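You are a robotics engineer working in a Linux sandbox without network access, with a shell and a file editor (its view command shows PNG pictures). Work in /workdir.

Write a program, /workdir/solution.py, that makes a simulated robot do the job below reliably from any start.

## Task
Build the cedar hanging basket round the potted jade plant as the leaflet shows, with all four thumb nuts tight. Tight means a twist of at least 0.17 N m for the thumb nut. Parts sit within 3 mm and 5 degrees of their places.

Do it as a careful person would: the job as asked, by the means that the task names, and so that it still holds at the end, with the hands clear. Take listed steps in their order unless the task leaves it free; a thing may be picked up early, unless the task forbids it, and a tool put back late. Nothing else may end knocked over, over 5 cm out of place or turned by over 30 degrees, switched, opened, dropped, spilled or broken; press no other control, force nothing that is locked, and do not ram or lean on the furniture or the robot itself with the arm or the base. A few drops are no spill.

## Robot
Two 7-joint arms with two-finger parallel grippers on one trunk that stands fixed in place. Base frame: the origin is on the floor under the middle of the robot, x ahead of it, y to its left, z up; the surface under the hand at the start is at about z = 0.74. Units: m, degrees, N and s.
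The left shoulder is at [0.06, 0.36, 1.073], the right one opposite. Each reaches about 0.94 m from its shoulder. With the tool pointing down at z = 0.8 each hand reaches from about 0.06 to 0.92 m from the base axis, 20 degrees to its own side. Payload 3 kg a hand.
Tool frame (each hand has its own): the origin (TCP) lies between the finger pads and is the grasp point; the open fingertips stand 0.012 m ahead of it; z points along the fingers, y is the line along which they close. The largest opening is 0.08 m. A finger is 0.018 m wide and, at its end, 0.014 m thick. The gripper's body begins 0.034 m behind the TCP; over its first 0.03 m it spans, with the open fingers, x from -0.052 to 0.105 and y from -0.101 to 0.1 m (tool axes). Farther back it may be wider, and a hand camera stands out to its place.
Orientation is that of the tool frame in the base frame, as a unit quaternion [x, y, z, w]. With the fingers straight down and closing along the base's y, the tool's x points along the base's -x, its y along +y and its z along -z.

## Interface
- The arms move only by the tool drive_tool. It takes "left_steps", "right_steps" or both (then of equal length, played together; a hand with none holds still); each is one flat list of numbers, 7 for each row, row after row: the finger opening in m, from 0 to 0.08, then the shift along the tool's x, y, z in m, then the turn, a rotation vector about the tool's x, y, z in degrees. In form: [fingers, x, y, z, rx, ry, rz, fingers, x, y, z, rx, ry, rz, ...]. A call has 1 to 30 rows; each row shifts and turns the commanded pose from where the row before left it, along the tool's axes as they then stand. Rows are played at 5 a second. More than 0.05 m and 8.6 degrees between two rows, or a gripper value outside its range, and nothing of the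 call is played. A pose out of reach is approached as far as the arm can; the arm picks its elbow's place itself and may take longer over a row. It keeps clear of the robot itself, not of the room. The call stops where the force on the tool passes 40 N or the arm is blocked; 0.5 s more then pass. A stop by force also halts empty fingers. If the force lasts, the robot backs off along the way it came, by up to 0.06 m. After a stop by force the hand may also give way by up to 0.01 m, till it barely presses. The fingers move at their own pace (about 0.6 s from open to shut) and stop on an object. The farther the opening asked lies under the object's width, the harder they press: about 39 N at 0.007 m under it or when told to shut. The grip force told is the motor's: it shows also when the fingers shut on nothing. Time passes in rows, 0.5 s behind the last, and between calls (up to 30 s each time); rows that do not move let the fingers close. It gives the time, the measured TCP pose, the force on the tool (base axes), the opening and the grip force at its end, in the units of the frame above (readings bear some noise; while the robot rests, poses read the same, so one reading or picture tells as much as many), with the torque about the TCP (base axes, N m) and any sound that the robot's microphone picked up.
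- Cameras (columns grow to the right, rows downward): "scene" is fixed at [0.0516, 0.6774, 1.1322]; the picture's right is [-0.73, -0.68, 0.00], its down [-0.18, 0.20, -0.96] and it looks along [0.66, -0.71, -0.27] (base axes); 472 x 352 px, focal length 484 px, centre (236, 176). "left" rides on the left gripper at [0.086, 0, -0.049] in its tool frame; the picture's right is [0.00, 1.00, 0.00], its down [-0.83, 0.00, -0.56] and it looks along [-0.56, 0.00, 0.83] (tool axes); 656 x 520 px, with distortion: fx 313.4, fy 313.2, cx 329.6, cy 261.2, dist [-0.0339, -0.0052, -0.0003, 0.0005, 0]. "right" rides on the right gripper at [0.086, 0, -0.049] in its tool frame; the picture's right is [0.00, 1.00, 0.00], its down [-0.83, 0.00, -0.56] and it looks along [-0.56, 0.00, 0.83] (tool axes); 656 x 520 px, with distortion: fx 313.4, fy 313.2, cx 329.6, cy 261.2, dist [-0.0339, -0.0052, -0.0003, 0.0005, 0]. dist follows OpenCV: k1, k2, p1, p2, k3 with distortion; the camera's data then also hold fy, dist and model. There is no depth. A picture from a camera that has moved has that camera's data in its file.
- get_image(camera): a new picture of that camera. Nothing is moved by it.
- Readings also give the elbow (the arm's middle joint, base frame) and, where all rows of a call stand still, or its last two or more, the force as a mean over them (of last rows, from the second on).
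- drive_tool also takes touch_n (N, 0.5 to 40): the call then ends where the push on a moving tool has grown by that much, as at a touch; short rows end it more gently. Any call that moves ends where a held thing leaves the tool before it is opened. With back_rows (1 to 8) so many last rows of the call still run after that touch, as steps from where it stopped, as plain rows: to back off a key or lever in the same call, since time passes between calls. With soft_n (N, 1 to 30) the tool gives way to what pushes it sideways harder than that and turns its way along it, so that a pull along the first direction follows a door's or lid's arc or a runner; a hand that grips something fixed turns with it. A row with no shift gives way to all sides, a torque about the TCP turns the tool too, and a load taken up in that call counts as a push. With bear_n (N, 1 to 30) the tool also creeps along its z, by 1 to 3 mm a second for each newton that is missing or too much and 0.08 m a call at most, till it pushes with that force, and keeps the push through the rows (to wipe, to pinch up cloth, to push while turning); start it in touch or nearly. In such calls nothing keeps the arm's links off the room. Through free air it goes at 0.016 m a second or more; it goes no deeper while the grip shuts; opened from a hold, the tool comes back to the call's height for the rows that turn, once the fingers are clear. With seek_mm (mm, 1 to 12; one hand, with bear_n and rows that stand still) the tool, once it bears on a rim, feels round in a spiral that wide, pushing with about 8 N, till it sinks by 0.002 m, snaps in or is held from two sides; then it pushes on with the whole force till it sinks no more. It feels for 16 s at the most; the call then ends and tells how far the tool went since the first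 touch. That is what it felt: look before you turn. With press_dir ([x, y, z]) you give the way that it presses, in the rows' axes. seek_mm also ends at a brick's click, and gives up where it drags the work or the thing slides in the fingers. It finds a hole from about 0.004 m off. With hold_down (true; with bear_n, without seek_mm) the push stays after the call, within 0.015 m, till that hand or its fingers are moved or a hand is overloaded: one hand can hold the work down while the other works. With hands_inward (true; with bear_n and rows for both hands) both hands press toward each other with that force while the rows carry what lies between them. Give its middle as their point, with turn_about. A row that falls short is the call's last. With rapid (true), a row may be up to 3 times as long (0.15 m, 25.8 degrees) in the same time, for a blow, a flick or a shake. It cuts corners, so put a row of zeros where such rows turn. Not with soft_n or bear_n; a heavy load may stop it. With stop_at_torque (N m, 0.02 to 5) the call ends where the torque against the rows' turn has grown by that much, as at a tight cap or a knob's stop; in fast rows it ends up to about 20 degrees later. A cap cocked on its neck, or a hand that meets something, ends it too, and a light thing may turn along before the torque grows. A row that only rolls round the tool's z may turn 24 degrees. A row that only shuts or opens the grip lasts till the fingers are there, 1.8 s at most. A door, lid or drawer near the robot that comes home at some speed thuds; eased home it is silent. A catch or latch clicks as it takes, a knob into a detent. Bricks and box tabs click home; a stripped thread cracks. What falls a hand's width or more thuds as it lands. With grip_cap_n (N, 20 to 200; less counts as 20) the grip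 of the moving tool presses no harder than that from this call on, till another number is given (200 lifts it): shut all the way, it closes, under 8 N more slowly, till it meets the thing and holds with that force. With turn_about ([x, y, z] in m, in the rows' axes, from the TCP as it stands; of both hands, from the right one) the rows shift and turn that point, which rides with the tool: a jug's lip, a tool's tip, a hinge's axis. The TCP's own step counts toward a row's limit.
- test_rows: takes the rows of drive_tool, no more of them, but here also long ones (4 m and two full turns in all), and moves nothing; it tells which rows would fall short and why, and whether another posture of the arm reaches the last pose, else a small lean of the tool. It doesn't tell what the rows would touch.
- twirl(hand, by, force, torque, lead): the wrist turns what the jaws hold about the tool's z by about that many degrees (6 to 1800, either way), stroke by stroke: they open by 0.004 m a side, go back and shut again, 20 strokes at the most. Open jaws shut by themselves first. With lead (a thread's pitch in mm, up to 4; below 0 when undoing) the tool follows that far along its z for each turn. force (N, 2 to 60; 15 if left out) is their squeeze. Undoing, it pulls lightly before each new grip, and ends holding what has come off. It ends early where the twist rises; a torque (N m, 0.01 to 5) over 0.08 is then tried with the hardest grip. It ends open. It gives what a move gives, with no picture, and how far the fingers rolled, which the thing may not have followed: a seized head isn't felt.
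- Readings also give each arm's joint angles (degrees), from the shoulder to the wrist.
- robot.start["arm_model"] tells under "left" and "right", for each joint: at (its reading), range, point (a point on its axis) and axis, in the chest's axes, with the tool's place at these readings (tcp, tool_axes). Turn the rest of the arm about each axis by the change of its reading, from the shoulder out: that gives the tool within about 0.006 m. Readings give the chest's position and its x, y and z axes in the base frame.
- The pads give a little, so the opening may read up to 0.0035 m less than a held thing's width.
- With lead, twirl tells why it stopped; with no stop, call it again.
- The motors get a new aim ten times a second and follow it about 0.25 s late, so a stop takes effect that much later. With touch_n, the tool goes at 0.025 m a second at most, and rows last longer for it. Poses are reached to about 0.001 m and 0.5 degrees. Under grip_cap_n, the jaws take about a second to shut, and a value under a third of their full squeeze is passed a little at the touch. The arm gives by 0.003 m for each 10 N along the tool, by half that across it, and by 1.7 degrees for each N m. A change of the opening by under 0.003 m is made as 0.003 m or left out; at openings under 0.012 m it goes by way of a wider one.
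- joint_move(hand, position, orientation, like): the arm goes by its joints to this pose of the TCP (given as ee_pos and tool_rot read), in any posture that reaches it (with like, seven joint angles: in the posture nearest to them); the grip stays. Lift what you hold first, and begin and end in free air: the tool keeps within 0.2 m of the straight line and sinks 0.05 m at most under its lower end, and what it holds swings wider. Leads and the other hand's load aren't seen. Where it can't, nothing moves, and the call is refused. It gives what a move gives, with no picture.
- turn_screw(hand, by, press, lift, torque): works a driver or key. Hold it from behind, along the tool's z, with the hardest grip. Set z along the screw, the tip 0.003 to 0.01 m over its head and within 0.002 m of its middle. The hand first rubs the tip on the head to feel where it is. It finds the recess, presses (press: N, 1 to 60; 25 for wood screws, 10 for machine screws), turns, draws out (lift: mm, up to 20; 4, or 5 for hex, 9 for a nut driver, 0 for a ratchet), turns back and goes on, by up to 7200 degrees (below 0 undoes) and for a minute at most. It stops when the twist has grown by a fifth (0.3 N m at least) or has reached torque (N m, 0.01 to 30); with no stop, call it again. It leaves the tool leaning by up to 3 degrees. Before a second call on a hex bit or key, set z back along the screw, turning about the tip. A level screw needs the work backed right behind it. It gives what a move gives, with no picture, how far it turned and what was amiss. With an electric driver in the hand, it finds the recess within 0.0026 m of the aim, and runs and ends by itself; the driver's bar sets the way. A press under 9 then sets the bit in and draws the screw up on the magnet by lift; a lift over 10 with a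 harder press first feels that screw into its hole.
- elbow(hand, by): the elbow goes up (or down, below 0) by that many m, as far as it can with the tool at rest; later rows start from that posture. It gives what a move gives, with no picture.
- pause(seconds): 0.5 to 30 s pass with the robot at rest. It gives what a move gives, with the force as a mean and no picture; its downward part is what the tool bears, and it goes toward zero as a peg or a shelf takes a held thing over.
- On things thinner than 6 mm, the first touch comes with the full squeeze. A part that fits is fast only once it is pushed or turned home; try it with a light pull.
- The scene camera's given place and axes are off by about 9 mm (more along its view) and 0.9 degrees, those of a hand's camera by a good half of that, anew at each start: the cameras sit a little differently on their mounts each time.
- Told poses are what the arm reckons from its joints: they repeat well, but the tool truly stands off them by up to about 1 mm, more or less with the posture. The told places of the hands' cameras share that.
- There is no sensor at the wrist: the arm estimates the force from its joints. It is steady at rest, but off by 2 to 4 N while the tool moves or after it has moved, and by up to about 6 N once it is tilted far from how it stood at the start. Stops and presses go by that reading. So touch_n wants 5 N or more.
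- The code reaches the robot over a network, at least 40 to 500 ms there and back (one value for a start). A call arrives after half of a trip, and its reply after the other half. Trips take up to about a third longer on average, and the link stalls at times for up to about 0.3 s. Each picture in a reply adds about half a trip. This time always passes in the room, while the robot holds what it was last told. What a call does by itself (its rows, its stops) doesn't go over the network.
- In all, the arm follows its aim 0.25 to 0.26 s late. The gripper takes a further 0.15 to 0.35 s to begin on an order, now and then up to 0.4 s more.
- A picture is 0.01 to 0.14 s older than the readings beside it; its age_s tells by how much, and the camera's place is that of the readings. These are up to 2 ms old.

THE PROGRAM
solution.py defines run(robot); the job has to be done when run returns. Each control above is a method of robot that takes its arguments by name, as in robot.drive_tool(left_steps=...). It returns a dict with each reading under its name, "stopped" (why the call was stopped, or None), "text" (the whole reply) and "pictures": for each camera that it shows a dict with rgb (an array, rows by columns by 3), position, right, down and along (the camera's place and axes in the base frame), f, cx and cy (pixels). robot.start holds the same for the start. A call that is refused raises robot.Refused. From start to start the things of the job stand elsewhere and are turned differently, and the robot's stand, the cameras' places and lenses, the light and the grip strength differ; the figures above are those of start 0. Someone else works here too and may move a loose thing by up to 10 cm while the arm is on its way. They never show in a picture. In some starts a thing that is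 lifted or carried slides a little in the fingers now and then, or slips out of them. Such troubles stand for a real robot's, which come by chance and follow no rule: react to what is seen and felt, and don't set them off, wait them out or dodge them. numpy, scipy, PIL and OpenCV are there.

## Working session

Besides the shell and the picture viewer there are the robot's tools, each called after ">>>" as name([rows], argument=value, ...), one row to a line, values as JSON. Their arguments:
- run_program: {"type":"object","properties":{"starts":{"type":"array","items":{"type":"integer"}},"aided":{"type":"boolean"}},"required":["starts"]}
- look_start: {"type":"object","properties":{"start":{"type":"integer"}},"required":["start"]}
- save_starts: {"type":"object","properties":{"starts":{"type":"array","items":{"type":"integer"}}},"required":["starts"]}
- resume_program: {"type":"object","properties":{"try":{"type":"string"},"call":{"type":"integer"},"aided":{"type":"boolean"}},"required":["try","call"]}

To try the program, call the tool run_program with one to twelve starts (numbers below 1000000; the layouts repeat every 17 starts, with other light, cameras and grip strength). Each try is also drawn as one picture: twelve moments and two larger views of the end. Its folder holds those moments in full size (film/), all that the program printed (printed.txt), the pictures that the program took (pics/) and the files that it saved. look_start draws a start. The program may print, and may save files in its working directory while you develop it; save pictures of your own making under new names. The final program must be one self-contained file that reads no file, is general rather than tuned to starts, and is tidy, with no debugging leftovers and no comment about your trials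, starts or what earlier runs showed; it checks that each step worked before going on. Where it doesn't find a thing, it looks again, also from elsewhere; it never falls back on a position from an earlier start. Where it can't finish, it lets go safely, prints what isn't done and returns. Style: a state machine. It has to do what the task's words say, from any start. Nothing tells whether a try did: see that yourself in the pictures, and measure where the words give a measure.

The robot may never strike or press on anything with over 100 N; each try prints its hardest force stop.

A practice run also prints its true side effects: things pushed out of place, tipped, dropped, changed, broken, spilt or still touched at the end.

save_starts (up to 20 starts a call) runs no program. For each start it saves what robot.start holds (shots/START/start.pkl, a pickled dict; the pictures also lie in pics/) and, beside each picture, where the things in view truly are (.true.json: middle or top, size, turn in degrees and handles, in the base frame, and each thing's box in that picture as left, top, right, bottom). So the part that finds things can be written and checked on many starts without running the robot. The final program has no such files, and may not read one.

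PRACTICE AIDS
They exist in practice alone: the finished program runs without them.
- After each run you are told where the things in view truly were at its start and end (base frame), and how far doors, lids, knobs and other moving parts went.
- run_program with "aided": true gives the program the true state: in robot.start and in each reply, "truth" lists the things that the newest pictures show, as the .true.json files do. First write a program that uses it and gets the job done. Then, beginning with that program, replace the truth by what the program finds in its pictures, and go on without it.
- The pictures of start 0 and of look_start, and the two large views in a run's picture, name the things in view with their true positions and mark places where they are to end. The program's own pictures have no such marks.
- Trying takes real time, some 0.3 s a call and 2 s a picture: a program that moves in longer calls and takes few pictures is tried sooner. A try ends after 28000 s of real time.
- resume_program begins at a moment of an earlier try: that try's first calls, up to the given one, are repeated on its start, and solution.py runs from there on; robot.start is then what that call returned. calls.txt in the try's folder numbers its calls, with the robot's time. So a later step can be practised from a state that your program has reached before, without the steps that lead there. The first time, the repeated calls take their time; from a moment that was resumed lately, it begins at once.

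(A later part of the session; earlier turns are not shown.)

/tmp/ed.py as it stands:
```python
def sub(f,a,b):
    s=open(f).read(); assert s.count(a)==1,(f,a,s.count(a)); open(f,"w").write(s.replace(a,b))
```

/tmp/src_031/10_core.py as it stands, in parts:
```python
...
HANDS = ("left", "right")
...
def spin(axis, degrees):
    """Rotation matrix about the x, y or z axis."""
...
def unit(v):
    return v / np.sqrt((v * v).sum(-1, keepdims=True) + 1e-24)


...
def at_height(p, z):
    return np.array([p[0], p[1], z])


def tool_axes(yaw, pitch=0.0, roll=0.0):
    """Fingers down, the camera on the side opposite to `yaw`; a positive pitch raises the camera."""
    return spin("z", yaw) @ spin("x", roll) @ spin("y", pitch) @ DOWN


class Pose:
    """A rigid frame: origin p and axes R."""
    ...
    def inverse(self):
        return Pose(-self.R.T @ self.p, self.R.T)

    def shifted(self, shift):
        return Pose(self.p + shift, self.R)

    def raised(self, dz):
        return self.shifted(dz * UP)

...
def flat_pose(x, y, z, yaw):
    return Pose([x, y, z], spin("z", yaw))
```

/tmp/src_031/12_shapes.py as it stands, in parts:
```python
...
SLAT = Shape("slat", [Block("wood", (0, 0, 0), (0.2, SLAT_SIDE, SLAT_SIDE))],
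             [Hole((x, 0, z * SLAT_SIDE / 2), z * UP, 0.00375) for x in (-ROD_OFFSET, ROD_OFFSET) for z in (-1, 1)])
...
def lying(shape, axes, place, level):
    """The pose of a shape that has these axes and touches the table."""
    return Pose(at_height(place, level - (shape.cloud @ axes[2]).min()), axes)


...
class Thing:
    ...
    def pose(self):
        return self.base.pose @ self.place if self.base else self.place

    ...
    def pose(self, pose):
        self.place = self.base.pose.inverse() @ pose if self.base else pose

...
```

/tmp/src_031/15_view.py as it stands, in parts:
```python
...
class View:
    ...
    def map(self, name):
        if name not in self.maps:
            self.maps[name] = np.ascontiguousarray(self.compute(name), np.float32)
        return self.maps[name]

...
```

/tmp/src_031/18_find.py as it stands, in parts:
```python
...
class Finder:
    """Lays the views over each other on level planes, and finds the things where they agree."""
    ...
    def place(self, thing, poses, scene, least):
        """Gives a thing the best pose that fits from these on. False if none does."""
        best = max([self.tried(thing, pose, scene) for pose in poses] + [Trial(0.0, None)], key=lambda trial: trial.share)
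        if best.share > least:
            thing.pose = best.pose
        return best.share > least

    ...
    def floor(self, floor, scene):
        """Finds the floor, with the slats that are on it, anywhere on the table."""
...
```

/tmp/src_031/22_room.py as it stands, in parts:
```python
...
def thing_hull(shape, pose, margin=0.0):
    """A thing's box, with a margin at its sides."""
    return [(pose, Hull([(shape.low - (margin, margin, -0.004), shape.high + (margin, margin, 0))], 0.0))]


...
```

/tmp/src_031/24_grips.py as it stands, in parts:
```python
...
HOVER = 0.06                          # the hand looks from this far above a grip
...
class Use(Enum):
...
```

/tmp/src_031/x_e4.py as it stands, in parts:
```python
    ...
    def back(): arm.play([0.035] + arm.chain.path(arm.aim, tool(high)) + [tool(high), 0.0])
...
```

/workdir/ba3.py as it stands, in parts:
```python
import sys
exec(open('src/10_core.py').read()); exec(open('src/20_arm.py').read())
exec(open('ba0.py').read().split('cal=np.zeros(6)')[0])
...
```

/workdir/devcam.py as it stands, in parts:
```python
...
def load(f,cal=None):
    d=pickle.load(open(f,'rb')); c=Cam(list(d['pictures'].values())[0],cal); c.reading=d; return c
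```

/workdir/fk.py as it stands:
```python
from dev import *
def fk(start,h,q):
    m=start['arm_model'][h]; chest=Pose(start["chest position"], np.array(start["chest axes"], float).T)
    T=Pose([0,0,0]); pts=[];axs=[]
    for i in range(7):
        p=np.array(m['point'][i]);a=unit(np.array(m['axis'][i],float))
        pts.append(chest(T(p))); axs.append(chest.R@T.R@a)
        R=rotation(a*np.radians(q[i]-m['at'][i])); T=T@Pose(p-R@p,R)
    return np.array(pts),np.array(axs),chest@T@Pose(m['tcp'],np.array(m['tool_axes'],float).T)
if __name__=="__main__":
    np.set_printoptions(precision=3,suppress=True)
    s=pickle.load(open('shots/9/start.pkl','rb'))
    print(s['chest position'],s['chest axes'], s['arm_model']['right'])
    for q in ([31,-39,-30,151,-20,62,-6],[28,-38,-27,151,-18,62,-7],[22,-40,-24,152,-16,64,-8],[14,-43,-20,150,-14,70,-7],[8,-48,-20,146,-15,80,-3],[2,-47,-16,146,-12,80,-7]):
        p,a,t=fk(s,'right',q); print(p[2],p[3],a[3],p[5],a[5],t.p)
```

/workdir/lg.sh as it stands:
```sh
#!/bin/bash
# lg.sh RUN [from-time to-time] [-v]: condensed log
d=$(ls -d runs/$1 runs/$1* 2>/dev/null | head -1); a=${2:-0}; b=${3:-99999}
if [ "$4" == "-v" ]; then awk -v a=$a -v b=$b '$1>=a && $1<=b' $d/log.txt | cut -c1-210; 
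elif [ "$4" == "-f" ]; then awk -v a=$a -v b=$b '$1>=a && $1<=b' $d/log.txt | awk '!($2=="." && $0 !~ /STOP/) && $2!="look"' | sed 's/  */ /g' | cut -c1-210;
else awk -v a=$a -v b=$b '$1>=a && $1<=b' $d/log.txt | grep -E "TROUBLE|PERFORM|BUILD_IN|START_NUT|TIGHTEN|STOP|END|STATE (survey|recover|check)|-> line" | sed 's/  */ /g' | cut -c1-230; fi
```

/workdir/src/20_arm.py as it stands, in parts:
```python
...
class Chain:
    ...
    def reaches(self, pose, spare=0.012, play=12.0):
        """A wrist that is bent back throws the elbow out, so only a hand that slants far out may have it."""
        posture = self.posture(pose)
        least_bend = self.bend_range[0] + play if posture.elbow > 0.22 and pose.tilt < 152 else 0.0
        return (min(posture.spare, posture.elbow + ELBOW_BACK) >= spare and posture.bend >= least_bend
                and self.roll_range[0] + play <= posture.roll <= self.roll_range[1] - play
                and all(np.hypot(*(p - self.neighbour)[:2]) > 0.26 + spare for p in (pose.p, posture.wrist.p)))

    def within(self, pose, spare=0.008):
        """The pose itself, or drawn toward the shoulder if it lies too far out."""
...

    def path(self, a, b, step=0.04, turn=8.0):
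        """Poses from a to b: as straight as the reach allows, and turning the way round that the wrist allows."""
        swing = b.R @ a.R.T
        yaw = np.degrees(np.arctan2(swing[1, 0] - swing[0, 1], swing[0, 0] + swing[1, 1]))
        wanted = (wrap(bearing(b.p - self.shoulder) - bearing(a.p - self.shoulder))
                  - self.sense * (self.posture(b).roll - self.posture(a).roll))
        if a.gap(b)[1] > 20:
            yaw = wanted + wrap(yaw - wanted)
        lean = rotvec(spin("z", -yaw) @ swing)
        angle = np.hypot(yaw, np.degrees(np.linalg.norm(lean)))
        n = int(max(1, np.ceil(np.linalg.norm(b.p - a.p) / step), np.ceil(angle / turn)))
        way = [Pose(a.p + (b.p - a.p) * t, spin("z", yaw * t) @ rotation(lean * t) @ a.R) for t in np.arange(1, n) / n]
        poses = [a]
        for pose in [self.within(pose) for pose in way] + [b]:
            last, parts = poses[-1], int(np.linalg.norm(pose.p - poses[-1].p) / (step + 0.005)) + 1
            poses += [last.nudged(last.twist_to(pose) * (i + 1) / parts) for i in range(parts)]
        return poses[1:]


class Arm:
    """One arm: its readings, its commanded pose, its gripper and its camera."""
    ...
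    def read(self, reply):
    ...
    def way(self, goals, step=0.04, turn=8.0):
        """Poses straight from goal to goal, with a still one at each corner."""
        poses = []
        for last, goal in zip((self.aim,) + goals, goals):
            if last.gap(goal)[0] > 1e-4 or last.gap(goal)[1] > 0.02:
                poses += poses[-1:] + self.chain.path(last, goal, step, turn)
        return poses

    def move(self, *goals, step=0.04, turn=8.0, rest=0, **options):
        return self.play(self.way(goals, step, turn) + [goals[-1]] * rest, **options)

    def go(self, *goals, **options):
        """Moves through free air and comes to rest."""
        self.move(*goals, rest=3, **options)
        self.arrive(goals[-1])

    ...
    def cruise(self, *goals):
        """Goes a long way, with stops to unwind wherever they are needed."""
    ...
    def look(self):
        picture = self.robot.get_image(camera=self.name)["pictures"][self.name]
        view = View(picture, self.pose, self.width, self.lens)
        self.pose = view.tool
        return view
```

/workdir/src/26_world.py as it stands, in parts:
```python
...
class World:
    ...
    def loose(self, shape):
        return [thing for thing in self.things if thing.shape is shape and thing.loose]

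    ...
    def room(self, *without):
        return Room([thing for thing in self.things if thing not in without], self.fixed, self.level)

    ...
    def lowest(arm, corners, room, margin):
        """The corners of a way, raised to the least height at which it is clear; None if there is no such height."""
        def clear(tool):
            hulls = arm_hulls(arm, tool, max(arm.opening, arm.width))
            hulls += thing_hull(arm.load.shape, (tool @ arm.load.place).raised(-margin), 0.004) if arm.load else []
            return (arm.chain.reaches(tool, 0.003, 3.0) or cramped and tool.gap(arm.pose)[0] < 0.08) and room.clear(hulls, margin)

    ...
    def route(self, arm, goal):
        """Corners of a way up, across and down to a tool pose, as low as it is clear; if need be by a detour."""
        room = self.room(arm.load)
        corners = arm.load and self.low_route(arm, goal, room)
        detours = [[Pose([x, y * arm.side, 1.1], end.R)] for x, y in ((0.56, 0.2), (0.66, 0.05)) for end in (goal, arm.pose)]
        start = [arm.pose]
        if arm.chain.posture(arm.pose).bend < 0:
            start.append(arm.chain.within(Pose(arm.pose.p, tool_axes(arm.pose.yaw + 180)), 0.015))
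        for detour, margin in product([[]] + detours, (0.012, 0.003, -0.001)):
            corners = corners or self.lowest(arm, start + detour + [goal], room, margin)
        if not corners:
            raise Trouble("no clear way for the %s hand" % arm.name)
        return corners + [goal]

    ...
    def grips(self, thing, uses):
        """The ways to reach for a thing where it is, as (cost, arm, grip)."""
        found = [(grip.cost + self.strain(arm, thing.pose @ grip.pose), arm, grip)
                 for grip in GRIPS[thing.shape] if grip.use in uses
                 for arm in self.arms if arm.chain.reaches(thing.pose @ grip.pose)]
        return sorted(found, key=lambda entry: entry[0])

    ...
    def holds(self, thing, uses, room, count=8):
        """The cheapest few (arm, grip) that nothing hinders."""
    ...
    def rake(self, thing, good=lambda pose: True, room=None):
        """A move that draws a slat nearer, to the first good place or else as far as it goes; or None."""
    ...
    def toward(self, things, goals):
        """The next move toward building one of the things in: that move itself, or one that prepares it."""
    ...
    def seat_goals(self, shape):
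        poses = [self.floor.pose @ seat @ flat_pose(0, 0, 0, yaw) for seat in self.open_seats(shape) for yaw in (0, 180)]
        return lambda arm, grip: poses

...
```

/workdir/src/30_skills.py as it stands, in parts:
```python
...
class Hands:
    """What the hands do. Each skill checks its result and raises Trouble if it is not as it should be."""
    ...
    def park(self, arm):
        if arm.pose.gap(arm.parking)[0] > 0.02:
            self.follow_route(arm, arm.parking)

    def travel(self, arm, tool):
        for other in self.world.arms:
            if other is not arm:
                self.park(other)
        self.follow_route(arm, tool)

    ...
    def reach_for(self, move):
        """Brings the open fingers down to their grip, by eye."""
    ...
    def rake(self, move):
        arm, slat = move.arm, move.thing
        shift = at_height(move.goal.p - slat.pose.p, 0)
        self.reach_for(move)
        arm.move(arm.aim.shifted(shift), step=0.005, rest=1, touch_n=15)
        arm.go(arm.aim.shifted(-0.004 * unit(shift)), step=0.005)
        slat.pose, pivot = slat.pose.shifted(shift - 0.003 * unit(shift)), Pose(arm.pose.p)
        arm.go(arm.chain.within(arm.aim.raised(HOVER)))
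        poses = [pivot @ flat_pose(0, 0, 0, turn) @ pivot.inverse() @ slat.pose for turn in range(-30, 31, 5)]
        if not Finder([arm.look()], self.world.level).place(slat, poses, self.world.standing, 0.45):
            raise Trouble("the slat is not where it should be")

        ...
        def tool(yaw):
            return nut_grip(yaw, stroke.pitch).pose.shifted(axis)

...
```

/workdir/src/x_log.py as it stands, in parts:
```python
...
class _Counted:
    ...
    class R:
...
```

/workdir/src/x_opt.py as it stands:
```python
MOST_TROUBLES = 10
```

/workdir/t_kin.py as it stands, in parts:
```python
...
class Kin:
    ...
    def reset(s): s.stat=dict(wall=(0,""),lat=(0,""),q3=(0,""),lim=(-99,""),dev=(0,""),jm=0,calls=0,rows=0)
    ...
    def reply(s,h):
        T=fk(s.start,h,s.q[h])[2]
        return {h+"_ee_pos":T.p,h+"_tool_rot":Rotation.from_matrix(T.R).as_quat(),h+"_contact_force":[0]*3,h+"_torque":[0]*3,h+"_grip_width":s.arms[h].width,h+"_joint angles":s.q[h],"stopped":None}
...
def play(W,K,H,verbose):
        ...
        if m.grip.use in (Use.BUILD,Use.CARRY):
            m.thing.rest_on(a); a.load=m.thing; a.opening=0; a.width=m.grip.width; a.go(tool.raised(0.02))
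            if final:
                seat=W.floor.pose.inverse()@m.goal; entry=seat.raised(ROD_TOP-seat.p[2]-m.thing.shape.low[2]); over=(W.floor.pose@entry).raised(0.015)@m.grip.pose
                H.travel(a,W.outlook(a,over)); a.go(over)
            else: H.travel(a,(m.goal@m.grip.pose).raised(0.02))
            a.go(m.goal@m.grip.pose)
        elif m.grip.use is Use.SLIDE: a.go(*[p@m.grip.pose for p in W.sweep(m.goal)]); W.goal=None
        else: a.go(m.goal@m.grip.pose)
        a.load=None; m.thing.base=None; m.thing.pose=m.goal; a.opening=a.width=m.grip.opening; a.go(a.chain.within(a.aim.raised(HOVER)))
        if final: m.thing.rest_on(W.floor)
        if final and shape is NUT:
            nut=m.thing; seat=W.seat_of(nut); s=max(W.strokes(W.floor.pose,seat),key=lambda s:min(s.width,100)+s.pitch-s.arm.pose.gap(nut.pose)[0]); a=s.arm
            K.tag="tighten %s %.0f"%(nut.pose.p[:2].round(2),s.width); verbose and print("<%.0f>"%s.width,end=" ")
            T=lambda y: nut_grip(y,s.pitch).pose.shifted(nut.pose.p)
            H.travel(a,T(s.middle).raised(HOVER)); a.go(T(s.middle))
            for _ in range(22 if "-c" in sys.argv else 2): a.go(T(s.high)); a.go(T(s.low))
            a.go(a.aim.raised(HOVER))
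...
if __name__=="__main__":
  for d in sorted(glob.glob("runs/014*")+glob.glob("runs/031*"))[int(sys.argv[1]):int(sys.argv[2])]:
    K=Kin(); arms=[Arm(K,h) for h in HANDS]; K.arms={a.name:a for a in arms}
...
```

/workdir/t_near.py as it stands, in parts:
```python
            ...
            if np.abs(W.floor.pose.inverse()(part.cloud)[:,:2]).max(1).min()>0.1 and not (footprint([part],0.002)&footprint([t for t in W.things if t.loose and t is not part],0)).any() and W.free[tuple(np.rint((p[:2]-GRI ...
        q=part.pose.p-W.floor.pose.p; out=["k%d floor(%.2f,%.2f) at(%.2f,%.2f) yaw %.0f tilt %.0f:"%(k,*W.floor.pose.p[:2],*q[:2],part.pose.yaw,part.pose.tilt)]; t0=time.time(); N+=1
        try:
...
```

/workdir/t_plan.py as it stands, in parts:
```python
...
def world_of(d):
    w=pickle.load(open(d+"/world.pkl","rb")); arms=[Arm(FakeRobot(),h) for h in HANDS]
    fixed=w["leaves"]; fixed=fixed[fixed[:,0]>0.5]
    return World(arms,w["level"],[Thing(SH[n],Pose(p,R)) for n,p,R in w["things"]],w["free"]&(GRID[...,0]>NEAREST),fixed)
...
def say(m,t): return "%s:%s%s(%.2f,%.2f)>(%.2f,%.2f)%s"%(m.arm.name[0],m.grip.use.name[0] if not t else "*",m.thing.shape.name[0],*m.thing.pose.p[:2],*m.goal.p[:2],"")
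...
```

```bash
cd /workdir && cat > t_rake.py <<'EOF'
from t_kin import *
seed,N=int(sys.argv[1]),int(sys.argv[2]); rng=np.random.default_rng(seed)
D=sorted(glob.glob("runs/014*")); res=[]
def exe(W,K,H,m,final):
    a=m.arm; K.tag=say(m,final); a.opening=a.width=m.grip.opening; tool=m.thing.pose@m.grip.pose
    H.travel(a,tool.raised(HOVER)); a.go(tool)
    if m.grip.use is Use.RAKE:
        a.go(m.goal@m.grip.pose,step=0.01); m.thing.pose=m.goal
        if hasattr(H,"leave_rake"): a.go(a.chain.within(a.aim.raised(HOVER))); H.leave_rake(a,tool)
        else: a.go(a.chain.within(a.aim.raised(HOVER)))
    else:
        m.thing.pose=m.goal; a.go(tool.raised(HOVER))
for i in range(N):
    d=D[i%len(D)]; K=Kin(); arms=[Arm(K,h) for h in HANDS]; K.arms={a.name:a for a in arms}; W=world_of(d); W.arms=arms; H=Hands(W)
    for a in arms: a.read(K.reply(a.name)); a.aim=a.pose
    for a in arms: a.cruise(Pose(at_height(a.pose.p,1.12),a.pose.R),a.parking)
    part=W.loose(SLAT)[0]; W.things=[W.floor,part]; W.floor.pose=flat_pose(0.57,-0.04,W.level,0)
    while True:
        p=np.array([rng.uniform(0.74,0.92),rng.uniform(-0.5,0.3),0]); yaw=rng.uniform(0,180)
        part.pose=lying(SLAT,spin("z",yaw),p,W.level)
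        if W.room(part).clear(thing_hull(SLAT,part.pose,0.01)) and not W.grips(part,(Use.BUILD,)): break
    out=["(%.2f,%.2f) yaw %.0f"%(*p[:2],yaw)]; K.reset(); ok="ok"
    try:
        for n in range(6):
            m,final=W.toward([part],W.seat_goals(SLAT)); out.append(say(m,final)+("p%.0f"%(180-(m.thing.pose@m.grip.pose).tilt)))
            exe(W,K,H,m,final)
            if final: break
        for a in arms: H.park(a)
    except Trouble as e: ok="FAIL %s"%e
    bad=ok!="ok" or K.stat["q3"][0]>45 or K.stat["lim"][0]>-3
    res.append((ok.startswith("FAIL no way"),ok.startswith("FAIL") and not ok.startswith("FAIL no way"),K.stat["q3"][0]>45,K.stat["lim"][0]>-3))
    if bad or "-v" in sys.argv: print(*out,ok,"q3 %.0f lim %.0f"%(K.stat["q3"][0],K.stat["lim"][0]))
print("noway, fail, wound, limit:",np.sum(res,0),"of",N)
EOF
time python3 t_rake.py 1 40
```

```text
noway, fail, wound, limit: [0 0 0 0] of 40
real	0m14.466s
user	0m14.376s
sys	0m0.248s
```

```bash
cd /workdir && time python3 t_rake.py 2 30 -v | cut -c1-220; python3 t_rake.py 3 200 | cut -c1-250
```

```text
(0.82,0.04) yaw 76 l:Rs(0.82,0.04)>(0.77,0.05)p45 l:*s(0.77,0.05)>(0.57,0.04)p15 ok q3 24 lim -27
(0.85,0.27) yaw 123 l:Rs(0.85,0.27)>(0.79,0.23)p45 l:*s(0.79,0.23)>(0.57,0.04)p15 ok q3 12 lim -32
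(0.86,-0.41) yaw 19 r:Cs(0.86,-0.41)>(0.78,-0.42)p0 r:*s(0.78,-0.42)>(0.57,-0.12)p15 ok q3 5 lim -31
(0.89,-0.41) yaw 10 r:Cs(0.89,-0.41)>(0.81,-0.36)p0 r:*s(0.81,-0.36)>(0.57,-0.12)p15 ok q3 22 lim -30
(0.83,-0.49) yaw 27 r:Rs(0.83,-0.49)>(0.79,-0.41)p45 r:*s(0.79,-0.41)>(0.57,-0.12)p15 ok q3 7 lim -30
(0.78,-0.15) yaw 54 r:Rs(0.78,-0.15)>(0.75,-0.13)p30 r:*s(0.75,-0.13)>(0.57,-0.12)p15 ok q3 15 lim -29
(0.91,-0.45) yaw 38 r:Cs(0.91,-0.45)>(0.78,-0.45)p30 r:*s(0.78,-0.45)>(0.57,-0.12)p15 ok q3 5 lim -16
(0.90,0.19) yaw 143 l:Cs(0.90,0.19)>(0.78,0.21)p0 l:*s(0.78,0.21)>(0.57,0.04)p15 ok q3 16 lim -27
(0.91,-0.46) yaw 159 r:Cs(0.91,-0.46)>(0.81,-0.45)p15 r:*s(0.81,-0.45)>(0.57,-0.12)p15 ok q3 17 lim -30
(0.84,-0.27) yaw 19 r:Cs(0.84,-0.27)>(0.78,-0.27)p0 r:*s(0.78,-0.27)>(0.57,-0.12)p15 ok q3 8 lim -29
(0.89,-0.41) yaw 174 r:Cs(0.89,-0.41)>(0.81,-0.42)p15 r:*s(0.81,-0.42)>(0.57,-0.12)p15 ok q3 20 lim -33
(0.82,-0.03) yaw 113 r:Rs(0.82,-0.03)>(0.77,-0.05)p30 r:*s(0.77,-0.05)>(0.57,-0.12)p15 ok q3 23 lim -26
(0.86,0.21) yaw 43 l:Rs(0.86,0.21)>(0.82,0.26)p30 l:*s(0.82,0.26)>(0.57,0.04)p15 ok q3 15 lim -29
(0.87,0.21) yaw 20 l:Rs(0.87,0.21)>(0.86,0.23)p30 l:*s(0.86,0.23)>(0.57,0.04)p15 ok q3 17 lim -28
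(0.91,-0.49) yaw 142 r:Rs(0.91,-0.49)>(0.85,-0.57)p30 r:*s(0.85,-0.57)>(0.57,-0.12)p15 ok q3 19 lim -25
(0.87,0.23) yaw 49 l:Rs(0.87,0.23)>(0.85,0.25)p30 l:*s(0.85,0.25)>(0.57,0.04)p15 ok q3 18 lim -29
(0.87,-0.47) yaw 126 r:Rs(0.87,-0.47)>(0.85,-0.48)p30 r:*s(0.85,-0.48)>(0.57,-0.12)p15 ok q3 22 lim -27
(0.78,-0.13) yaw 64 r:Rs(0.78,-0.13)>(0.76,-0.11)p35 r:*s(0.76,-0.11)>(0.57,-0.12)p15 ok q3 14 lim -31
(0.77,-0.12) yaw 33 r:Cs(0.77,-0.12)>(0.78,-0.21)p0 r:*s(0.78,-0.21)>(0.57,-0.12)p15 ok q3 16 lim -29
(0.90,0.27) yaw 31 l:Cs(0.90,0.27)>(0.81,0.27)p15 l:*s(0.81,0.27)>(0.57,0.04)p15 ok q3 16 lim -31
(0.92,0.27) yaw 178 l:Cs(0.92,0.27)>(0.81,0.27)p15 l:*s(0.81,0.27)>(0.57,0.04)p15 ok q3 16 lim -32
(0.78,-0.02) yaw 78 r:Cs(0.78,-0.02)>(0.75,-0.06)p30 r:*s(0.75,-0.06)>(0.57,-0.12)p15 ok q3 12 lim -23
(0.80,-0.43) yaw 27 r:Rs(0.80,-0.43)>(0.79,-0.40)p45 r:*s(0.79,-0.40)>(0.57,-0.12)p15 ok q3 9 lim -31
(0.78,-0.08) yaw 76 r:Cs(0.78,-0.08)>(0.78,-0.12)p15 r:*s(0.78,-0.12)>(0.57,-0.12)p15 ok q3 19 lim -10
(0.86,0.25) yaw 64 l:Rs(0.86,0.25)>(0.83,0.26)p30 l:*s(0.83,0.26)>(0.57,0.04)p15 ok q3 15 lim -32
(0.85,-0.37) yaw 46 r:Rs(0.85,-0.37)>(0.80,-0.32)p45 r:*s(0.80,-0.32)>(0.57,-0.12)p15 ok q3 10 lim -30
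(0.81,0.02) yaw 39 l:Rs(0.81,0.02)>(0.79,0.05)p30 l:*s(0.79,0.05)>(0.57,0.04)p15 ok q3 22 lim -30
(0.89,-0.22) yaw 152 r:Rs(0.89,-0.22)>(0.85,-0.29)p45 r:*s(0.85,-0.29)>(0.57,-0.12)p15 ok q3 22 lim -28
(0.75,-0.08) yaw 46 r:Cs(0.75,-0.08)>(0.78,-0.18)p0 r:*s(0.78,-0.18)>(0.57,-0.12)p15 ok q3 19 lim -28
(0.83,0.03) yaw 98 FAIL no way to take the slat q3 0 lim -99
noway, fail, wound, limit: [1 0 0 0] of 30
(0.86,0.16) yaw 77 l:Rs(0.86,0.16)>(0.78,0.17)p45 l:*s(0.78,0.17)>(0.57,0.04)p15 FAIL the left hand fell short q3 71 lim 25
(0.86,-0.42) yaw 81 r:Rs(0.86,-0.42)>(0.83,-0.42)p45 r:*s(0.83,-0.42)>(0.57,-0.12)p15 FAIL the right hand fell short q3 77 lim 20
(0.90,0.27) yaw 98 FAIL no way to take the slat q3 0 lim -99
(0.91,0.26) yaw 108 FAIL no way to take the slat q3 0 lim -99
(0.91,-0.49) yaw 111 r:Rs(0.91,-0.49)>(0.84,-0.51)p45 r:*s(0.84,-0.51)>(0.57,-0.12)p15 FAIL no clear way for the right hand q3 16 lim -17
(0.92,0.26) yaw 103 FAIL no way to take the slat q3 0 lim -99
(0.84,0.03) yaw 40 l:Rs(0.84,0.03)>(0.80,0.08)p45 l:*s(0.80,0.08)>(0.57,0.04)p15 FAIL no clear way for the left hand q3 13 lim -7
(0.90,-0.06) yaw 81 FAIL no way to take the slat q3 0 lim -99
(0.85,0.04) yaw 64 FAIL no way to take the slat q3 0 lim -99
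noway, fail, wound, limit: [5 4 2 2] of 200
real	0m11.188s
user	0m11.180s
sys	0m0.198s
```

```bash
cd /workdir && cat > /tmp/e1.py <<'EOF'
import sys; sys.path.insert(0,'/tmp')
from ed import sub
sub("src/26_world.py",'''        start = [arm.pose]
        if arm.chain.posture(arm.pose).bend < 0:
            start.append(arm.chain.within(Pose(arm.pose.p, tool_axes(arm.pose.yaw + 180)), 0.015))
        for detour, margin in product([[]] + detours, (0.012, 0.003, -0.001)):
            corners = corners or self.lowest(arm, start + detour + [goal], room, margin)
''','''        first, last = map(arm.chain.straightened, (arm.pose, goal))
        for detour, margin in product([[]] + detours, (0.012, 0.003, -0.001)):
            corners = corners or self.lowest(arm, [arm.pose, *first, *detour, *last, goal], room, margin)
''')
sub("src/20_arm.py",'''    def path(self, a, b, step''','''    def straightened(self, pose):
        """The corners by which a pose is come to and left: one with the fingers straight down if the wrist is bent back."""
        return [self.within(Pose(pose.p, tool_axes(pose.yaw + 180)), 0.015)] if self.posture(pose).bend < 0 else []

    def path(self, a, b, step''')
sub("src/20_arm.py",'''        """A wrist that is bent back throws the elbow out, so only a hand that slants far out may have it."""
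        posture = self.posture(pose)
''','''        """Whether the arm takes a pose with ease. A wrist bent back throws the elbow out, so only a far reach may have it."""
        posture = self.posture(pose)
''')
sub("src/30_skills.py",'''        arm, slat = move.arm, move.thing
        shift = at_height(move.goal.p - slat.pose.p, 0)
        self.reach_for(move)
        arm.move(arm.aim.shifted(shift), step=0.005, rest=1, touch_n=15)
        arm.go(arm.aim.shifted(-0.004 * unit(shift)), step=0.005)
        slat.pose, pivot = slat.pose.shifted(shift - 0.003 * unit(shift)), Pose(arm.pose.p)
        arm.go(arm.chain.within(arm.aim.raised(HOVER)))
        poses = [pivot @ flat_pose(0, 0, 0, turn) @ pivot.inverse() @ slat.pose for turn in range(-30, 31, 5)]
        if not Finder([arm.look()], self.world.level).place(slat, poses, self.world.standing, 0.45):
''','''        """Draws a slat nearer. The hand leaves by the way it came, since the wrist may be bent back there."""
        arm, slat = move.arm, move.thing
        shift = at_height(move.goal.p - slat.pose.p, 0)
        self.reach_for(move)
        start = arm.aim
        arm.move(start.shifted(shift), step=0.005, rest=1, touch_n=15)
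        slat.pose, pivot = slat.pose.shifted(shift - 0.003 * unit(shift)), Pose(arm.pose.p)
        arm.go(start, start.raised(HOVER), start.raised(HOVER).shifted(shift), step=0.015)
        view = arm.look()
        arm.go(start.raised(HOVER))
        poses = [pivot @ flat_pose(0, 0, 0, turn) @ pivot.inverse() @ slat.pose for turn in range(-30, 31, 5)]
        if not Finder([view], self.world.level).place(slat, poses, self.world.standing, 0.45):
''')
sub("t_rake.py",'''        if hasattr(H,"leave_rake"): a.go(a.chain.within(a.aim.raised(HOVER))); H.leave_rake(a,tool)
        else: a.go(a.chain.within(a.aim.raised(HOVER)))
''','''        a.go(tool,tool.raised(HOVER),a.aim.raised(HOVER),step=0.015); a.go(tool.raised(HOVER))
''')
sub("t_kin.py",'''        else: a.go(m.goal@m.grip.pose)
''','''        else: a.go(m.goal@m.grip.pose,step=0.01); a.go(tool,tool.raised(HOVER),a.aim.raised(HOVER),step=0.015); a.go(tool.raised(HOVER),tool)
''')
EOF
python3 /tmp/e1.py; ./mk.sh src/x_opt.py; python3 t_rake.py 3 400 | cut -c1-250; python3 t_kin.py 1 2
```

```text
(0.90,0.27) yaw 98 FAIL no way to take the slat q3 0 lim -99
(0.91,0.26) yaw 108 FAIL no way to take the slat q3 0 lim -99
(0.92,0.26) yaw 103 FAIL no way to take the slat q3 0 lim -99
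(0.90,-0.06) yaw 81 FAIL no way to take the slat q3 0 lim -99
(0.85,0.04) yaw 64 FAIL no way to take the slat q3 0 lim -99
(0.85,-0.10) yaw 99 FAIL no way to take the slat q3 0 lim -99
(0.82,0.04) yaw 92 FAIL no way to take the slat q3 0 lim -99
(0.84,-0.05) yaw 109 FAIL no way to take the slat q3 0 lim -99
(0.88,0.27) yaw 118 FAIL no way to take the slat q3 0 lim -99
(0.86,-0.06) yaw 94 FAIL no way to take the slat q3 0 lim -99
(0.92,0.29) yaw 23 FAIL no way to take the slat q3 0 lim -99
(0.88,-0.00) yaw 73 FAIL no way to take the slat q3 0 lim -99
noway, fail, wound, limit: [12  0  0  0] of 400
014_start36 17 moves; jm 37 calls 200 rows 1678
      wall 0.337 r end [ 19 -17 -25 137  -8  55   1]
      lat 0.115 l l:Rs(0.84,0.14)>(0.77,0.15) [  43   65  -39   93  -39  -17 -104]
      q3 60.495 r tighten [ 0.49 -0.22] 100 [ 76  -6 -60 153 -31  19  48]
      lim -15.64 l l:Rs(0.84,0.14)>(0.77,0.15) [  43   65  -39   93  -39  -17 -104]
      dev 0.004 l l:Bs(0.77,0.15)>(0.69,0.06) [   3   57   16   75  -34   30 -146]
```

```bash
cd /workdir && cat > /tmp/d3.py <<'EOF'
import sys; sys.path.insert(0,"/workdir"); sys.argv=["x"]
from t_kin import *
d="runs/014_start36"
for x,y,yaw in ((0.82,0.04,92),(0.88,0.27,118),(0.92,0.29,23),(0.84,-0.05,109),(0.85,0.04,64)):
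  for d in sorted(glob.glob("runs/014*"))[:1]:
    W=world_of(d); part=W.loose(SLAT)[0]; W.things=[W.floor,part]; W.floor.pose=flat_pose(0.57,-0.04,W.level,0)
    part.pose=lying(SLAT,spin("z",yaw),np.array([x,y,0]),W.level); room=W.room(part)
    g=W.grips(part,(Use.RAKE,)); print(x,y,yaw,"reach",len(g),"holds",len(W.holds(part,(Use.RAKE,),room,99)),"carry",len(W.grips(part,(Use.CARRY,))),len(W.holds(part,(Use.CARRY,),room,99)),"rake",W.rake(part) is not None)
    for arm,grip in W.holds(part,(Use.RAKE,),room,6):
        T=part.pose@grip.pose; way=unit(at_height(-T.R[:,2],0)); print("   ",arm.name,"tilt %.0f"%(180-T.tilt),grip.pose.p.round(3),"dot %.2f"%(way@unit(arm.chain.shoulder-part.pose.p)),"bend %.0f elbow %.2f"%(arm.chain.posture(T).bend,arm.chain.posture(T).elbow))
EOF
python3 /tmp/d3.py; python3 - <<'EOF'
import json,glob,numpy as np
for s in range(17):
    out=[]
    seen={}
    for f in glob.glob("/workdir/shots/%d/pics/*.true.json"%s)+glob.glob("/workdir/shots/%d/*.true.json"%s):
        t=json.load(open(f)); t=t if isinstance(t,list) else t.get("things",t)
        for o in t: seen[o["name"]]=o
    for n,o in seen.items():
        p=o.get("middle") or o.get("top")
        if "slat" in n and min(np.hypot(p[0]-.06,p[1]-.36),np.hypot(p[0]-.06,p[1]+.36))>0.77: out.append("(%.2f,%.2f) %.0f"%(p[0],p[1],o.get("turn",o.get("turn_deg",0))))
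    print(s,*out)
EOF
```

```text
0.82 0.04 92 reach 24 holds 9 carry 2 2 rake True
    left tilt 45 [-0.    -0.015  0.021] dot 0.84 bend 0 elbow 0.32
    left tilt 45 [ 0.03  -0.015  0.021] dot 0.84 bend -3 elbow 0.32
    left tilt 45 [ 0.055 -0.015  0.021] dot 0.84 bend -6 elbow 0.32
    left tilt 35 [ 0.055 -0.017  0.02 ] dot 0.84 bend 8 elbow 0.32
    right tilt 35 [-0.055 -0.017  0.02 ] dot 0.84 bend 16 elbow 0.33
    left tilt 45 [ 0.08  -0.015  0.021] dot 0.84 bend -8 elbow 0.32
0.88 0.27 118 reach 14 holds 6 carry 8 0 rake False
    left tilt 45 [-0.    -0.015  0.021] dot 0.77 bend 6 elbow 0.32
    left tilt 45 [ 0.03  -0.015  0.021] dot 0.77 bend 1 elbow 0.32
    left tilt 35 [ 0.03  -0.017  0.02 ] dot 0.77 bend 14 elbow 0.32
    left tilt 30 [ 0.03  -0.018  0.019] dot 0.77 bend 21 elbow 0.32
    left tilt 45 [ 0.055 -0.015  0.021] dot 0.77 bend -2 elbow 0.32
    left tilt 30 [ 0.055 -0.018  0.019] dot 0.77 bend 18 elbow 0.32
0.92 0.29 23 reach 6 holds 0 carry 6 4 rake False
0.84 -0.05 109 reach 25 holds 3 carry 0 0 rake False
    right tilt 30 [-0.    -0.018  0.019] dot 0.93 bend 21 elbow 0.33
    right tilt 30 [-0.03  -0.018  0.019] dot 0.93 bend 21 elbow 0.33
    right tilt 30 [ 0.03  -0.018  0.019] dot 0.93 bend 22 elbow 0.33
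0.85 0.04 64 reach 11 holds 3 carry 0 0 rake True
    right tilt 45 [-0.08  -0.015  0.021] dot 0.57 bend 20 elbow 0.33
    right tilt 35 [-0.08  -0.017  0.02 ] dot 0.57 bend 30 elbow 0.33
    right tilt 30 [-0.08  -0.018  0.019] dot 0.57 bend 36 elbow 0.33Traceback (most recent call last):
  File "<stdin>", line 10, in <module>
TypeError: 'NoneType' object is not subscriptable
```

```bash
cd /workdir && ./lg.sh 031_start1015 | cut -c1-200; echo; ./lg.sh 031_start1016 | cut -c1-200
```

```text
 0.0 STATE survey call 0
 65.1 PERFORM right BUILD plant [ 0.537 -0.2364 0.74 ] yaw -34 -> [ 0.54 -0.42 0.74] yaw -34 open 0.040
 98.5 . 51 r [ 0.5408 -0.4197 0.8699] yaw 56.1 tilt 0.9 F [-1.2 -0.9 -3.1] Tz 0.07 w 0.0165 g35 q [ -9 10 2 140 -1 31 -62] el -0.00 STOP stopped in row 5 (right hand): the force on the tool changed by
 102.2 PERFORM right BUILD nut [ 0.6002 -0.0515 0.748 ] yaw -0 -> [0.66 0.09 0.748] yaw -0 open 0.035
 127.6 PERFORM right BUILD slat [0.5939 0.0164 0.75 ] yaw 178 -> [0.45 0.06 0.75] yaw 148 open 0.032
 153.1 PERFORM right SLIDE floor [ 0.7505 -0.1292 0.74 ] yaw -90 -> [ 0.53 -0.14 0.74] yaw -95 open 0.032
 176.4 BUILD_IN right BUILD slat [0.4485 0.057 0.75 ] yaw 148 -> [ 0.4496 -0.1334 0.7818] yaw 85 open 0.032
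 201.0 -> line_up [0.3 0.18 0. ]
 213.3 BUILD_IN right BUILD slat [0.4602 0.1847 0.75 ] yaw 118 -> [ 0.6093 -0.1469 0.782 ] yaw 85 open 0.032
 236.8 -> line_up [ 0.06 -0.04 0. ]
 249.5 BUILD_IN left BUILD slat [0.5927 0.1765 0.75 ] yaw 91 -> [ 0.5359 -0.0603 0.8011] yaw 175 open 0.032
 277.3 -> line_up [-0.21 0.3 0. ]
 288.8 BUILD_IN left BUILD slat [0.7303 0.1485 0.75 ] yaw 99 -> [ 0.5225 -0.2201 0.8017] yaw -5 open 0.032
 312.9 -> line_up [0.08 0.19 0. ]
 324.2 BUILD_IN left BUILD slat [0.7945 0.1335 0.75 ] yaw 91 -> [ 0.4493 -0.1335 0.8213] yaw 85 open 0.032
 350.2 -> line_up [ 0.01 -0.31 0. ]
 360.9 PERFORM left RAKE slat [0.8496 0.168 0.75 ] yaw 96 -> [0.8198 0.1648 0.75 ] yaw 96 open 0.060
 378.6 BUILD_IN left BUILD slat [0.817 0.1647 0.7499] yaw 95 -> [ 0.6089 -0.1467 0.822 ] yaw -95 open 0.032
 411.8 -> line_up [-0.24 -0.03 0. ]
 422.3 BUILD_IN right BUILD plant [ 0.5413 -0.4194 0.74 ] yaw -34 -> [ 0.529 -0.14 0.7515] yaw -95 open 0.040
 446.8 -> line_up [-0.22 -0.06 0. ]
 462.9 BUILD_IN right BUILD hanger [ 0.7532 -0.4168 0.74 ] yaw 9 -> [ 0.5295 -0.14 0.8317] yaw 85 open 0.030
 489.0 -> line_up [-0.05 -0.04 0. ]
 499.2 START_NUT right BUILD nut [ 0.4308 -0.3029 0.748 ] yaw -0 -> [ 0.6028 -0.2263 0.8438] yaw 10 open 0.035
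 523.5 -> line_up [0.15 0.31 0. ]
 530.3 TIGHTEN [ 0.6027 -0.2263 0.849 ]
 747.9 . 359 r [ 0.602 -0.2263 0.8509] yaw 164.9 tilt 25.8 F [ 0.4 1.9 -0.6] Tz 0.05 w 0.0238 g36 q [ 17 32 -8 105 16 68 -164] el 0.02 STOP stopped in row 3 (right hand): the torque grew by the amount
 755.2 . 361 r [ 0.6024 -0.2265 0.8519] yaw 146.5 tilt 26.1 F [ 0.1 0.4 -1.8] Tz -0.29 w 0.0238 g36 q [ 16 30 -8 109 24 64 -152] el 0.02 STOP stopped in row 12 (right hand): the torque grew by the amo
 759.0 . 363 r [ 0.6024 -0.2265 0.8521] yaw 170.3 tilt 26.0 F [ 1.3 2.1 -2.1] Tz -0.02 w 0.024 g36 q [ 16 32 -5 104 12 69 -167] el 0.01 STOP stopped in row 2 (right hand): the torque grew by the amoun
 762.6 START_NUT left BUILD nut [0.66 0.091 0.748] yaw -0 -> [ 0.6173 -0.0668 0.8428] yaw 4 open 0.035
 791.6 -> line_up [ 0.02 -0.11 0. ]
 798.6 TIGHTEN [ 0.6161 -0.0678 0.8484]
 1013.0 . 442 l [ 0.6153 -0.0679 0.8524] yaw -128.2 tilt 25.9 F [1.4 0.5 1.1] Tz -0.14 w 0.0238 g36 q [ 9 48 30 88 5 52 -101] el 0.08 STOP stopped in row 18 (left hand): the torque grew by the amount 
 1018.0 . 444 l [ 0.6165 -0.0676 0.8525] yaw -98.0 tilt 26.2 F [-1.8 1.4 2.3] Tz -0.15 w 0.0238 g36 q [ 11 42 27 100 13 31 -79] el 0.07 STOP stopped in row 5 (left hand): the torque grew by the amount
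 1022.7 . 446 l [ 0.6169 -0.0677 0.8524] yaw -100.1 tilt 25.8 F [ 1.8 -0.4 0.5] Tz 0.06 w 0.0238 g35 q [ 10 43 27 99 12 33 -80] el 0.07 STOP stopped in row 5 (left hand): the torque grew by the amount
 1026.3 START_NUT left BUILD nut [0.675 0.2021 0.748 ] yaw -0 -> [ 0.4578 -0.0489 0.8426] yaw -11 open 0.035
 1049.2 -> line_up [-0.27 0.01 0. ]
 1051.7 . 464 l [ 0.4594 -0.0494 0.8628] yaw -51.5 tilt 13.9 F [0.7 1. 1.6] Tz 0.15 w 0.0238 g36 q [ 53 20 -7 132 12 15 -16] el -0.01 STOP stopped in row 7 (left hand): the force on the tool changed b
 1073.2 TROUBLE the nut does not sit on its rod | nuts:2385 start_nut:2180
 1073.2 STATE recover call 469
 1076.9 STATE survey call 471
 1145.3 TIGHTEN [ 0.4593 -0.0515 0.8487]
 1364.6 . 565 l [ 0.4587 -0.0528 0.852 ] yaw -38.6 tilt 13.8 F [ 0.8 -0.7 1.1] Tz 0.10 w 0.0238 g36 q [ 55 22 -8 132 4 13 6] el -0.02 STOP stopped in row 16 (left hand): the torque grew by the amount 
 1369.3 . 567 l [ 0.4591 -0.0524 0.8522] yaw -6.6 tilt 14.3 F [0.6 1.6 1.7] Tz -0.11 w 0.0235 g36 q [ 74 24 -26 130 0 18 44] el -0.06 STOP stopped in row 4 (left hand): the torque grew by the amount a
 1373.3 . 569 l [ 0.4591 -0.0524 0.8524] yaw -7.9 tilt 14.2 F [-0.6 0. 2. ] Tz -0.02 w 0.0235 g36 q [ 73 24 -25 130 0 18 42] el -0.06 STOP stopped in row 4 (left hand): the torque grew by the amount a
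 1376.7 START_NUT right BUILD nut [ 0.7972 -0.2736 0.748 ] yaw -0 -> [ 0.4418 -0.2111 0.8427] yaw -1 open 0.035
 1405.8 -> line_up [ 0.12 -0.07 0. ]
 1408.6 . 588 r [ 0.4424 -0.2104 0.8579] yaw 39.1 tilt 14.5 F [ 1.9 -0.9 -2.3] Tz 0.01 w 0.0238 g36 q [-38 4 61 162 17 2 -34] el -0.02 STOP stopped in row 9 (right hand): the force on the tool changed
 1412.5 TIGHTEN [ 0.4416 -0.2105 0.8488]
 1626.9 . 646 r [ 0.4424 -0.2108 0.8517] yaw 46.1 tilt 14.0 F [ 2.4 0.5 -3.7] Tz -0.13 w 0.0238 g36 q [ -4 4 30 160 36 4 -56] el -0.01 STOP stopped in row 19 (right hand): the torque grew by the amoun
 1632.5 . 648 r [ 0.4416 -0.2103 0.8519] yaw 79.5 tilt 14.0 F [-1.1 -0.7 -0.6] Tz -0.27 w 0.0238 g36 q [ -9 4 32 156 38 16 -93] el -0.01 STOP stopped in row 6 (right hand): the torque grew by the amou
 1637.0 . 650 r [ 0.4417 -0.2105 0.8519] yaw 79.3 tilt 13.9 F [ 2.2 1.4 -2.5] Tz -0.28 w 0.0235 g36 q [ -9 4 32 156 38 16 -92] el -0.01 STOP stopped in row 6 (right hand): the torque grew by the amoun
 1640.6 STATE check call 653
 1668.8 END cpu 44

 0.0 STATE survey call 0
 61.3 PERFORM left BUILD nut [ 0.447 -0.0221 0.7477] yaw 0 -> [0.48 0.09 0.7477] yaw 0 open 0.035
 105.1 PERFORM right BUILD nut [ 0.5136 -0.1579 0.7477] yaw -0 -> [ 0.48 -0.24 0.7477] yaw -0 open 0.035
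 130.9 . 72 r [ 0.4807 -0.2403 0.7559] yaw 60.2 tilt 14.7 F [ 0.3 -0.4 -0.1] Tz -0.02 w 0.0244 g22 q [-14 29 29 150 26 -6 -75] el -0.09 STOP stopped in row 5 (right hand): the force on the tool change
 134.2 PERFORM left BUILD nut [ 0.575 -0.1035 0.7477] yaw -0 -> [0.54 0.09 0.7477] yaw -0 open 0.035
 165.7 . 94 l [0.5403 0.0885 0.7558] yaw -80.0 tilt 14.3 F [-0.5 0.3 2.3] Tz 0.09 w 0.0239 g23 q [ 10 35 18 129 10 9 -66] el 0.07 STOP stopped in row 5 (left hand): the force on the tool changed by as
 169.2 PERFORM right SLIDE floor [ 0.7234 -0.0971 0.7397] yaw 88 -> [ 0.53 -0.08 0.7397] yaw 90 open 0.032
 195.3 BUILD_IN left BUILD slat [0.6164 0.169 0.7497] yaw 86 -> [ 0.6106 -0.0809 0.7814] yaw 90 open 0.032
 219.8 -> line_up [-0.18 -0.18 0. ]
 231.9 BUILD_IN left BUILD slat [0.461 0.1594 0.7497] yaw 42 -> [ 0.4506 -0.0807 0.7814] yaw 90 open 0.032
 251.5 -> line_up [-0.01 0.13 0. ]
 263.1 BUILD_IN left BUILD slat [0.6747 0.2101 0.7497] yaw 80 -> [ 0.5304 -0.0008 0.801 ] yaw 0 open 0.032
 284.1 -> line_up [0.13 0. 0. ]
 294.8 BUILD_IN left BUILD slat [0.7432 0.1579 0.7497] yaw 90 -> [ 0.5301 -0.1608 0.8013] yaw 0 open 0.025
 319.2 -> line_up [ 0.26 -0.24 0. ]
 330.1 BUILD_IN left BUILD slat [0.7909 0.1289 0.7497] yaw 93 -> [ 0.6101 -0.0812 0.8211] yaw 90 open 0.032
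 349.1 -> line_up [ 0.18 -0.07 0. ]
 359.3 PERFORM left RAKE slat [0.8431 0.122 0.7497] yaw 90 -> [0.8031 0.1223 0.7497] yaw 90 open 0.060
 363.4 TROUBLE the slat is not where it should be | slats:2370 build:2366 perform:2026 rake:2048 reach_for:1966 locate:1925
 363.4 STATE recover call 211
 367.1 STATE survey call 213
 431.6 BUILD_IN left BUILD slat [0.7605 0.1711 0.7497] yaw 63 -> [ 0.45 -0.0805 0.8215] yaw 90 open 0.032
 468.5 -> line_up [0.19 0.1 0. ]
 478.4 BUILD_IN right BUILD plant [ 0.4886 -0.3949 0.7397] yaw -103 -> [ 0.5301 -0.0807 0.7516] yaw -90 open 0.040
 502.6 -> line_up [0.03 0.19 0. ]
 517.9 BUILD_IN right BUILD hanger [ 0.7462 -0.4513 0.7397] yaw 90 -> [ 0.5303 -0.0804 0.8314] yaw 90 open 0.030
 542.2 -> line_up [ 0.26 -0.21 0. ]
 551.7 START_NUT right BUILD nut [ 0.6516 -0.2401 0.7477] yaw -0 -> [ 0.6103 -0.16 0.8434] yaw -5 open 0.035
 571.9 -> line_up [-0.09 -0.36 0. ]
 578.4 TIGHTEN [ 0.6099 -0.1595 0.8479]
 845.2 . 415 r [ 0.6104 -0.1598 0.8509] yaw 169.9 tilt 25.9 F [ 0.8 -1.5 0.4] Tz 0.13 w 0.0241 g21 q [ 2 37 17 98 2 69 -153] el -0.04 STOP stopped in row 2 (right hand): the torque grew by the amount 
 848.3 . 417 r [ 0.6104 -0.1597 0.8521] yaw 170.5 tilt 25.9 F [-0.9 -2.1 2.3] Tz 0.10 w 0.0239 g22 q [ 2 37 17 98 2 69 -154] el -0.04 STOP stopped in row 2 (right hand): the torque grew by the amount 
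 851.3 . 419 r [ 0.6105 -0.1599 0.8521] yaw 169.6 tilt 25.9 F [ 1. -0.7 0.7] Tz 0.10 w 0.0241 g22 q [ 2 37 17 98 2 69 -153] el -0.04 STOP stopped in row 2 (right hand): the torque grew by the amount a
 854.8 START_NUT left BUILD nut [0.54 0.0904 0.7477] yaw -0 -> [0.6126 0.0003 0.843 ] yaw -17 open 0.035
 881.0 -> line_up [0.08 0.18 0. ]
 887.6 TIGHTEN [ 0.6126 -0.0006 0.8481]
 893.6 TROUBLE the nut is not where it should be | nuts:2382 tighten:2189 reach_for:1976 locate:1925
 893.6 STATE recover call 445
 897.2 STATE survey call 447
 962.0 TIGHTEN [0.6131 0.0002 0.8481]
 1070.3 . 516 l [0.613 0.0001 0.8512] yaw -177.0 tilt 26.5 F [-1.4 0.5 2.1] Tz 0.30 w 0.0244 g22 q [ 30 49 -1 75 15 79 -154] el -0.00 STOP stopped in row 11 (left hand): the torque grew by the amount 
 1197.8 . 550 l [ 0.6132 -0.0003 0.8517] yaw -138.8 tilt 26.1 F [-2.2 1. 2.1] Tz 0.17 w 0.0239 g22 q [ 27 41 1 92 27 61 -128] el 0.00 STOP stopped in row 19 (left hand): the torque grew by the amount 
 1205.4 . 552 l [ 0.6131 -0.0004 0.852 ] yaw -127.8 tilt 25.7 F [ 0.3 -1.6 1.1] Tz 0.03 w 0.0239 g22 q [ 27 38 1 96 31 54 -120] el 0.00 STOP stopped in row 14 (left hand): the torque grew by the amoun
 1209.4 . 554 l [ 0.6131 -0.0007 0.8517] yaw -98.7 tilt 26.0 F [-0.7 0.7 0. ] Tz 0.03 w 0.0239 g23 q [ 29 34 1 107 41 37 -102] el 0.00 STOP stopped in row 2 (left hand): the torque grew by the amount 
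 1212.7 START_NUT left BUILD nut [0.4796 0.0904 0.7477] yaw -0 -> [0.4533 0.0061 0.8426] yaw 13 open 0.035
 1229.7 -> line_up [0.11 0.22 0. ]
 1232.4 . 570 l [0.4538 0.0052 0.8556] yaw -47.6 tilt 14.1 F [0.9 0. 0.1] Tz 0.21 w 0.0239 g22 q [ 66 17 -20 139 29 12 -28] el -0.04 STOP stopped in row 9 (left hand): the force on the tool changed by
 1236.0 TIGHTEN [0.4542 0.005 0.8477]
 1243.8 TROUBLE the nut is not where it should be | nuts:2382 tighten:2189 reach_for:1976 locate:1925
 1243.8 STATE recover call 580
 1247.3 STATE survey call 582
 1315.8 TIGHTEN [0.4534 0.0063 0.8482]
 1350.6 . 636 l [0.4529 0.0057 0.8514] yaw -95.6 tilt 14.0 F [-1.3 -1.6 2. ] Tz 0.09 w 0.0241 g21 q [ 8 20 31 137 6 19 -64] el 0.06 STOP stopped in row 14 (left hand): the torque grew by the amount as
 1414.4 . 652 l [0.4538 0.0058 0.8516] yaw -14.0 tilt 14.0 F [-0.8 0.2 1.4] Tz 0.23 w 0.0242 g22 q [ 62 17 -19 139 -8 12 38] el -0.04 STOP stopped in row 3 (left hand): the torque grew by the amount a
 1555.2 . 686 l [0.4529 0.0061 0.8515] yaw -13.0 tilt 13.8 F [-0.2 1.2 0.3] Tz 0.05 w 0.0238 g22 q [ 61 17 -18 140 -8 12 39] el -0.03 STOP stopped in row 8 (left hand): the torque grew by the amount a
 1586.6 . 694 l [0.4532 0.0059 0.8517] yaw -13.7 tilt 14.0 F [-0.4 -1.2 -0.1] Tz 0.05 w 0.0239 g22 q [ 61 17 -18 140 -8 12 38] el -0.03 STOP stopped in row 9 (left hand): the torque grew by the amount
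 1592.0 . 696 l [0.4529 0.006 0.8516] yaw -13.1 tilt 14.1 F [-1.4 -1.3 0.4] Tz -0.15 w 0.0238 g22 q [ 62 17 -19 140 -9 12 40] el -0.03 STOP stopped in row 9 (left hand): the torque grew by the amount 
 1597.1 . 698 l [0.4534 0.0059 0.8518] yaw -13.9 tilt 14.2 F [-1.3 -1. 0.6] Tz -0.02 w 0.0238 g22 q [ 61 17 -18 140 -9 12 39] el -0.03 STOP stopped in row 9 (left hand): the torque grew by the amount 
 1600.6 START_NUT right BUILD nut [ 0.4804 -0.2402 0.7477] yaw -0 -> [ 0.4448 -0.1534 0.8425] yaw -18 open 0.035
 1627.2 -> line_up [-0.04 -0.09 0. ]
 1629.0 . 720 r [ 0.4453 -0.1539 0.864 ] yaw 41.9 tilt 14.1 F [-0.8 -0.2 0.1] Tz -0.15 w 0.0244 g22 q [ -4 4 33 158 11 5 -25] el -0.02 STOP stopped in row 5 (right hand): the force on the tool changed
 1650.1 TIGHTEN [ 0.4444 -0.1513 0.8484]
 1905.6 . 789 r [ 0.4449 -0.1519 0.8517] yaw 80.0 tilt 14.1 F [1.3 2. 0.4] Tz -0.02 w 0.0239 g22 q [-12 8 40 153 27 13 -79] el -0.03 STOP stopped in row 6 (right hand): the torque grew by the amount a
 1909.8 . 791 r [ 0.4437 -0.1525 0.8517] yaw 84.8 tilt 14.2 F [ 0.3 0.5 -0.9] Tz -0.33 w 0.0238 g22 q [-13 8 41 153 27 15 -83] el -0.03 STOP stopped in row 4 (right hand): the torque grew by the amoun
 1913.8 . 793 r [ 0.4439 -0.1516 0.8514] yaw 84.4 tilt 14.0 F [-1.1 -0.4 -0.9] Tz -0.35 w 0.0238 g22 q [-12 8 40 153 27 15 -82] el -0.03 STOP stopped in row 5 (right hand): the torque grew by the amou
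 1917.3 STATE check call 796
 1942.5 END cpu 57
```

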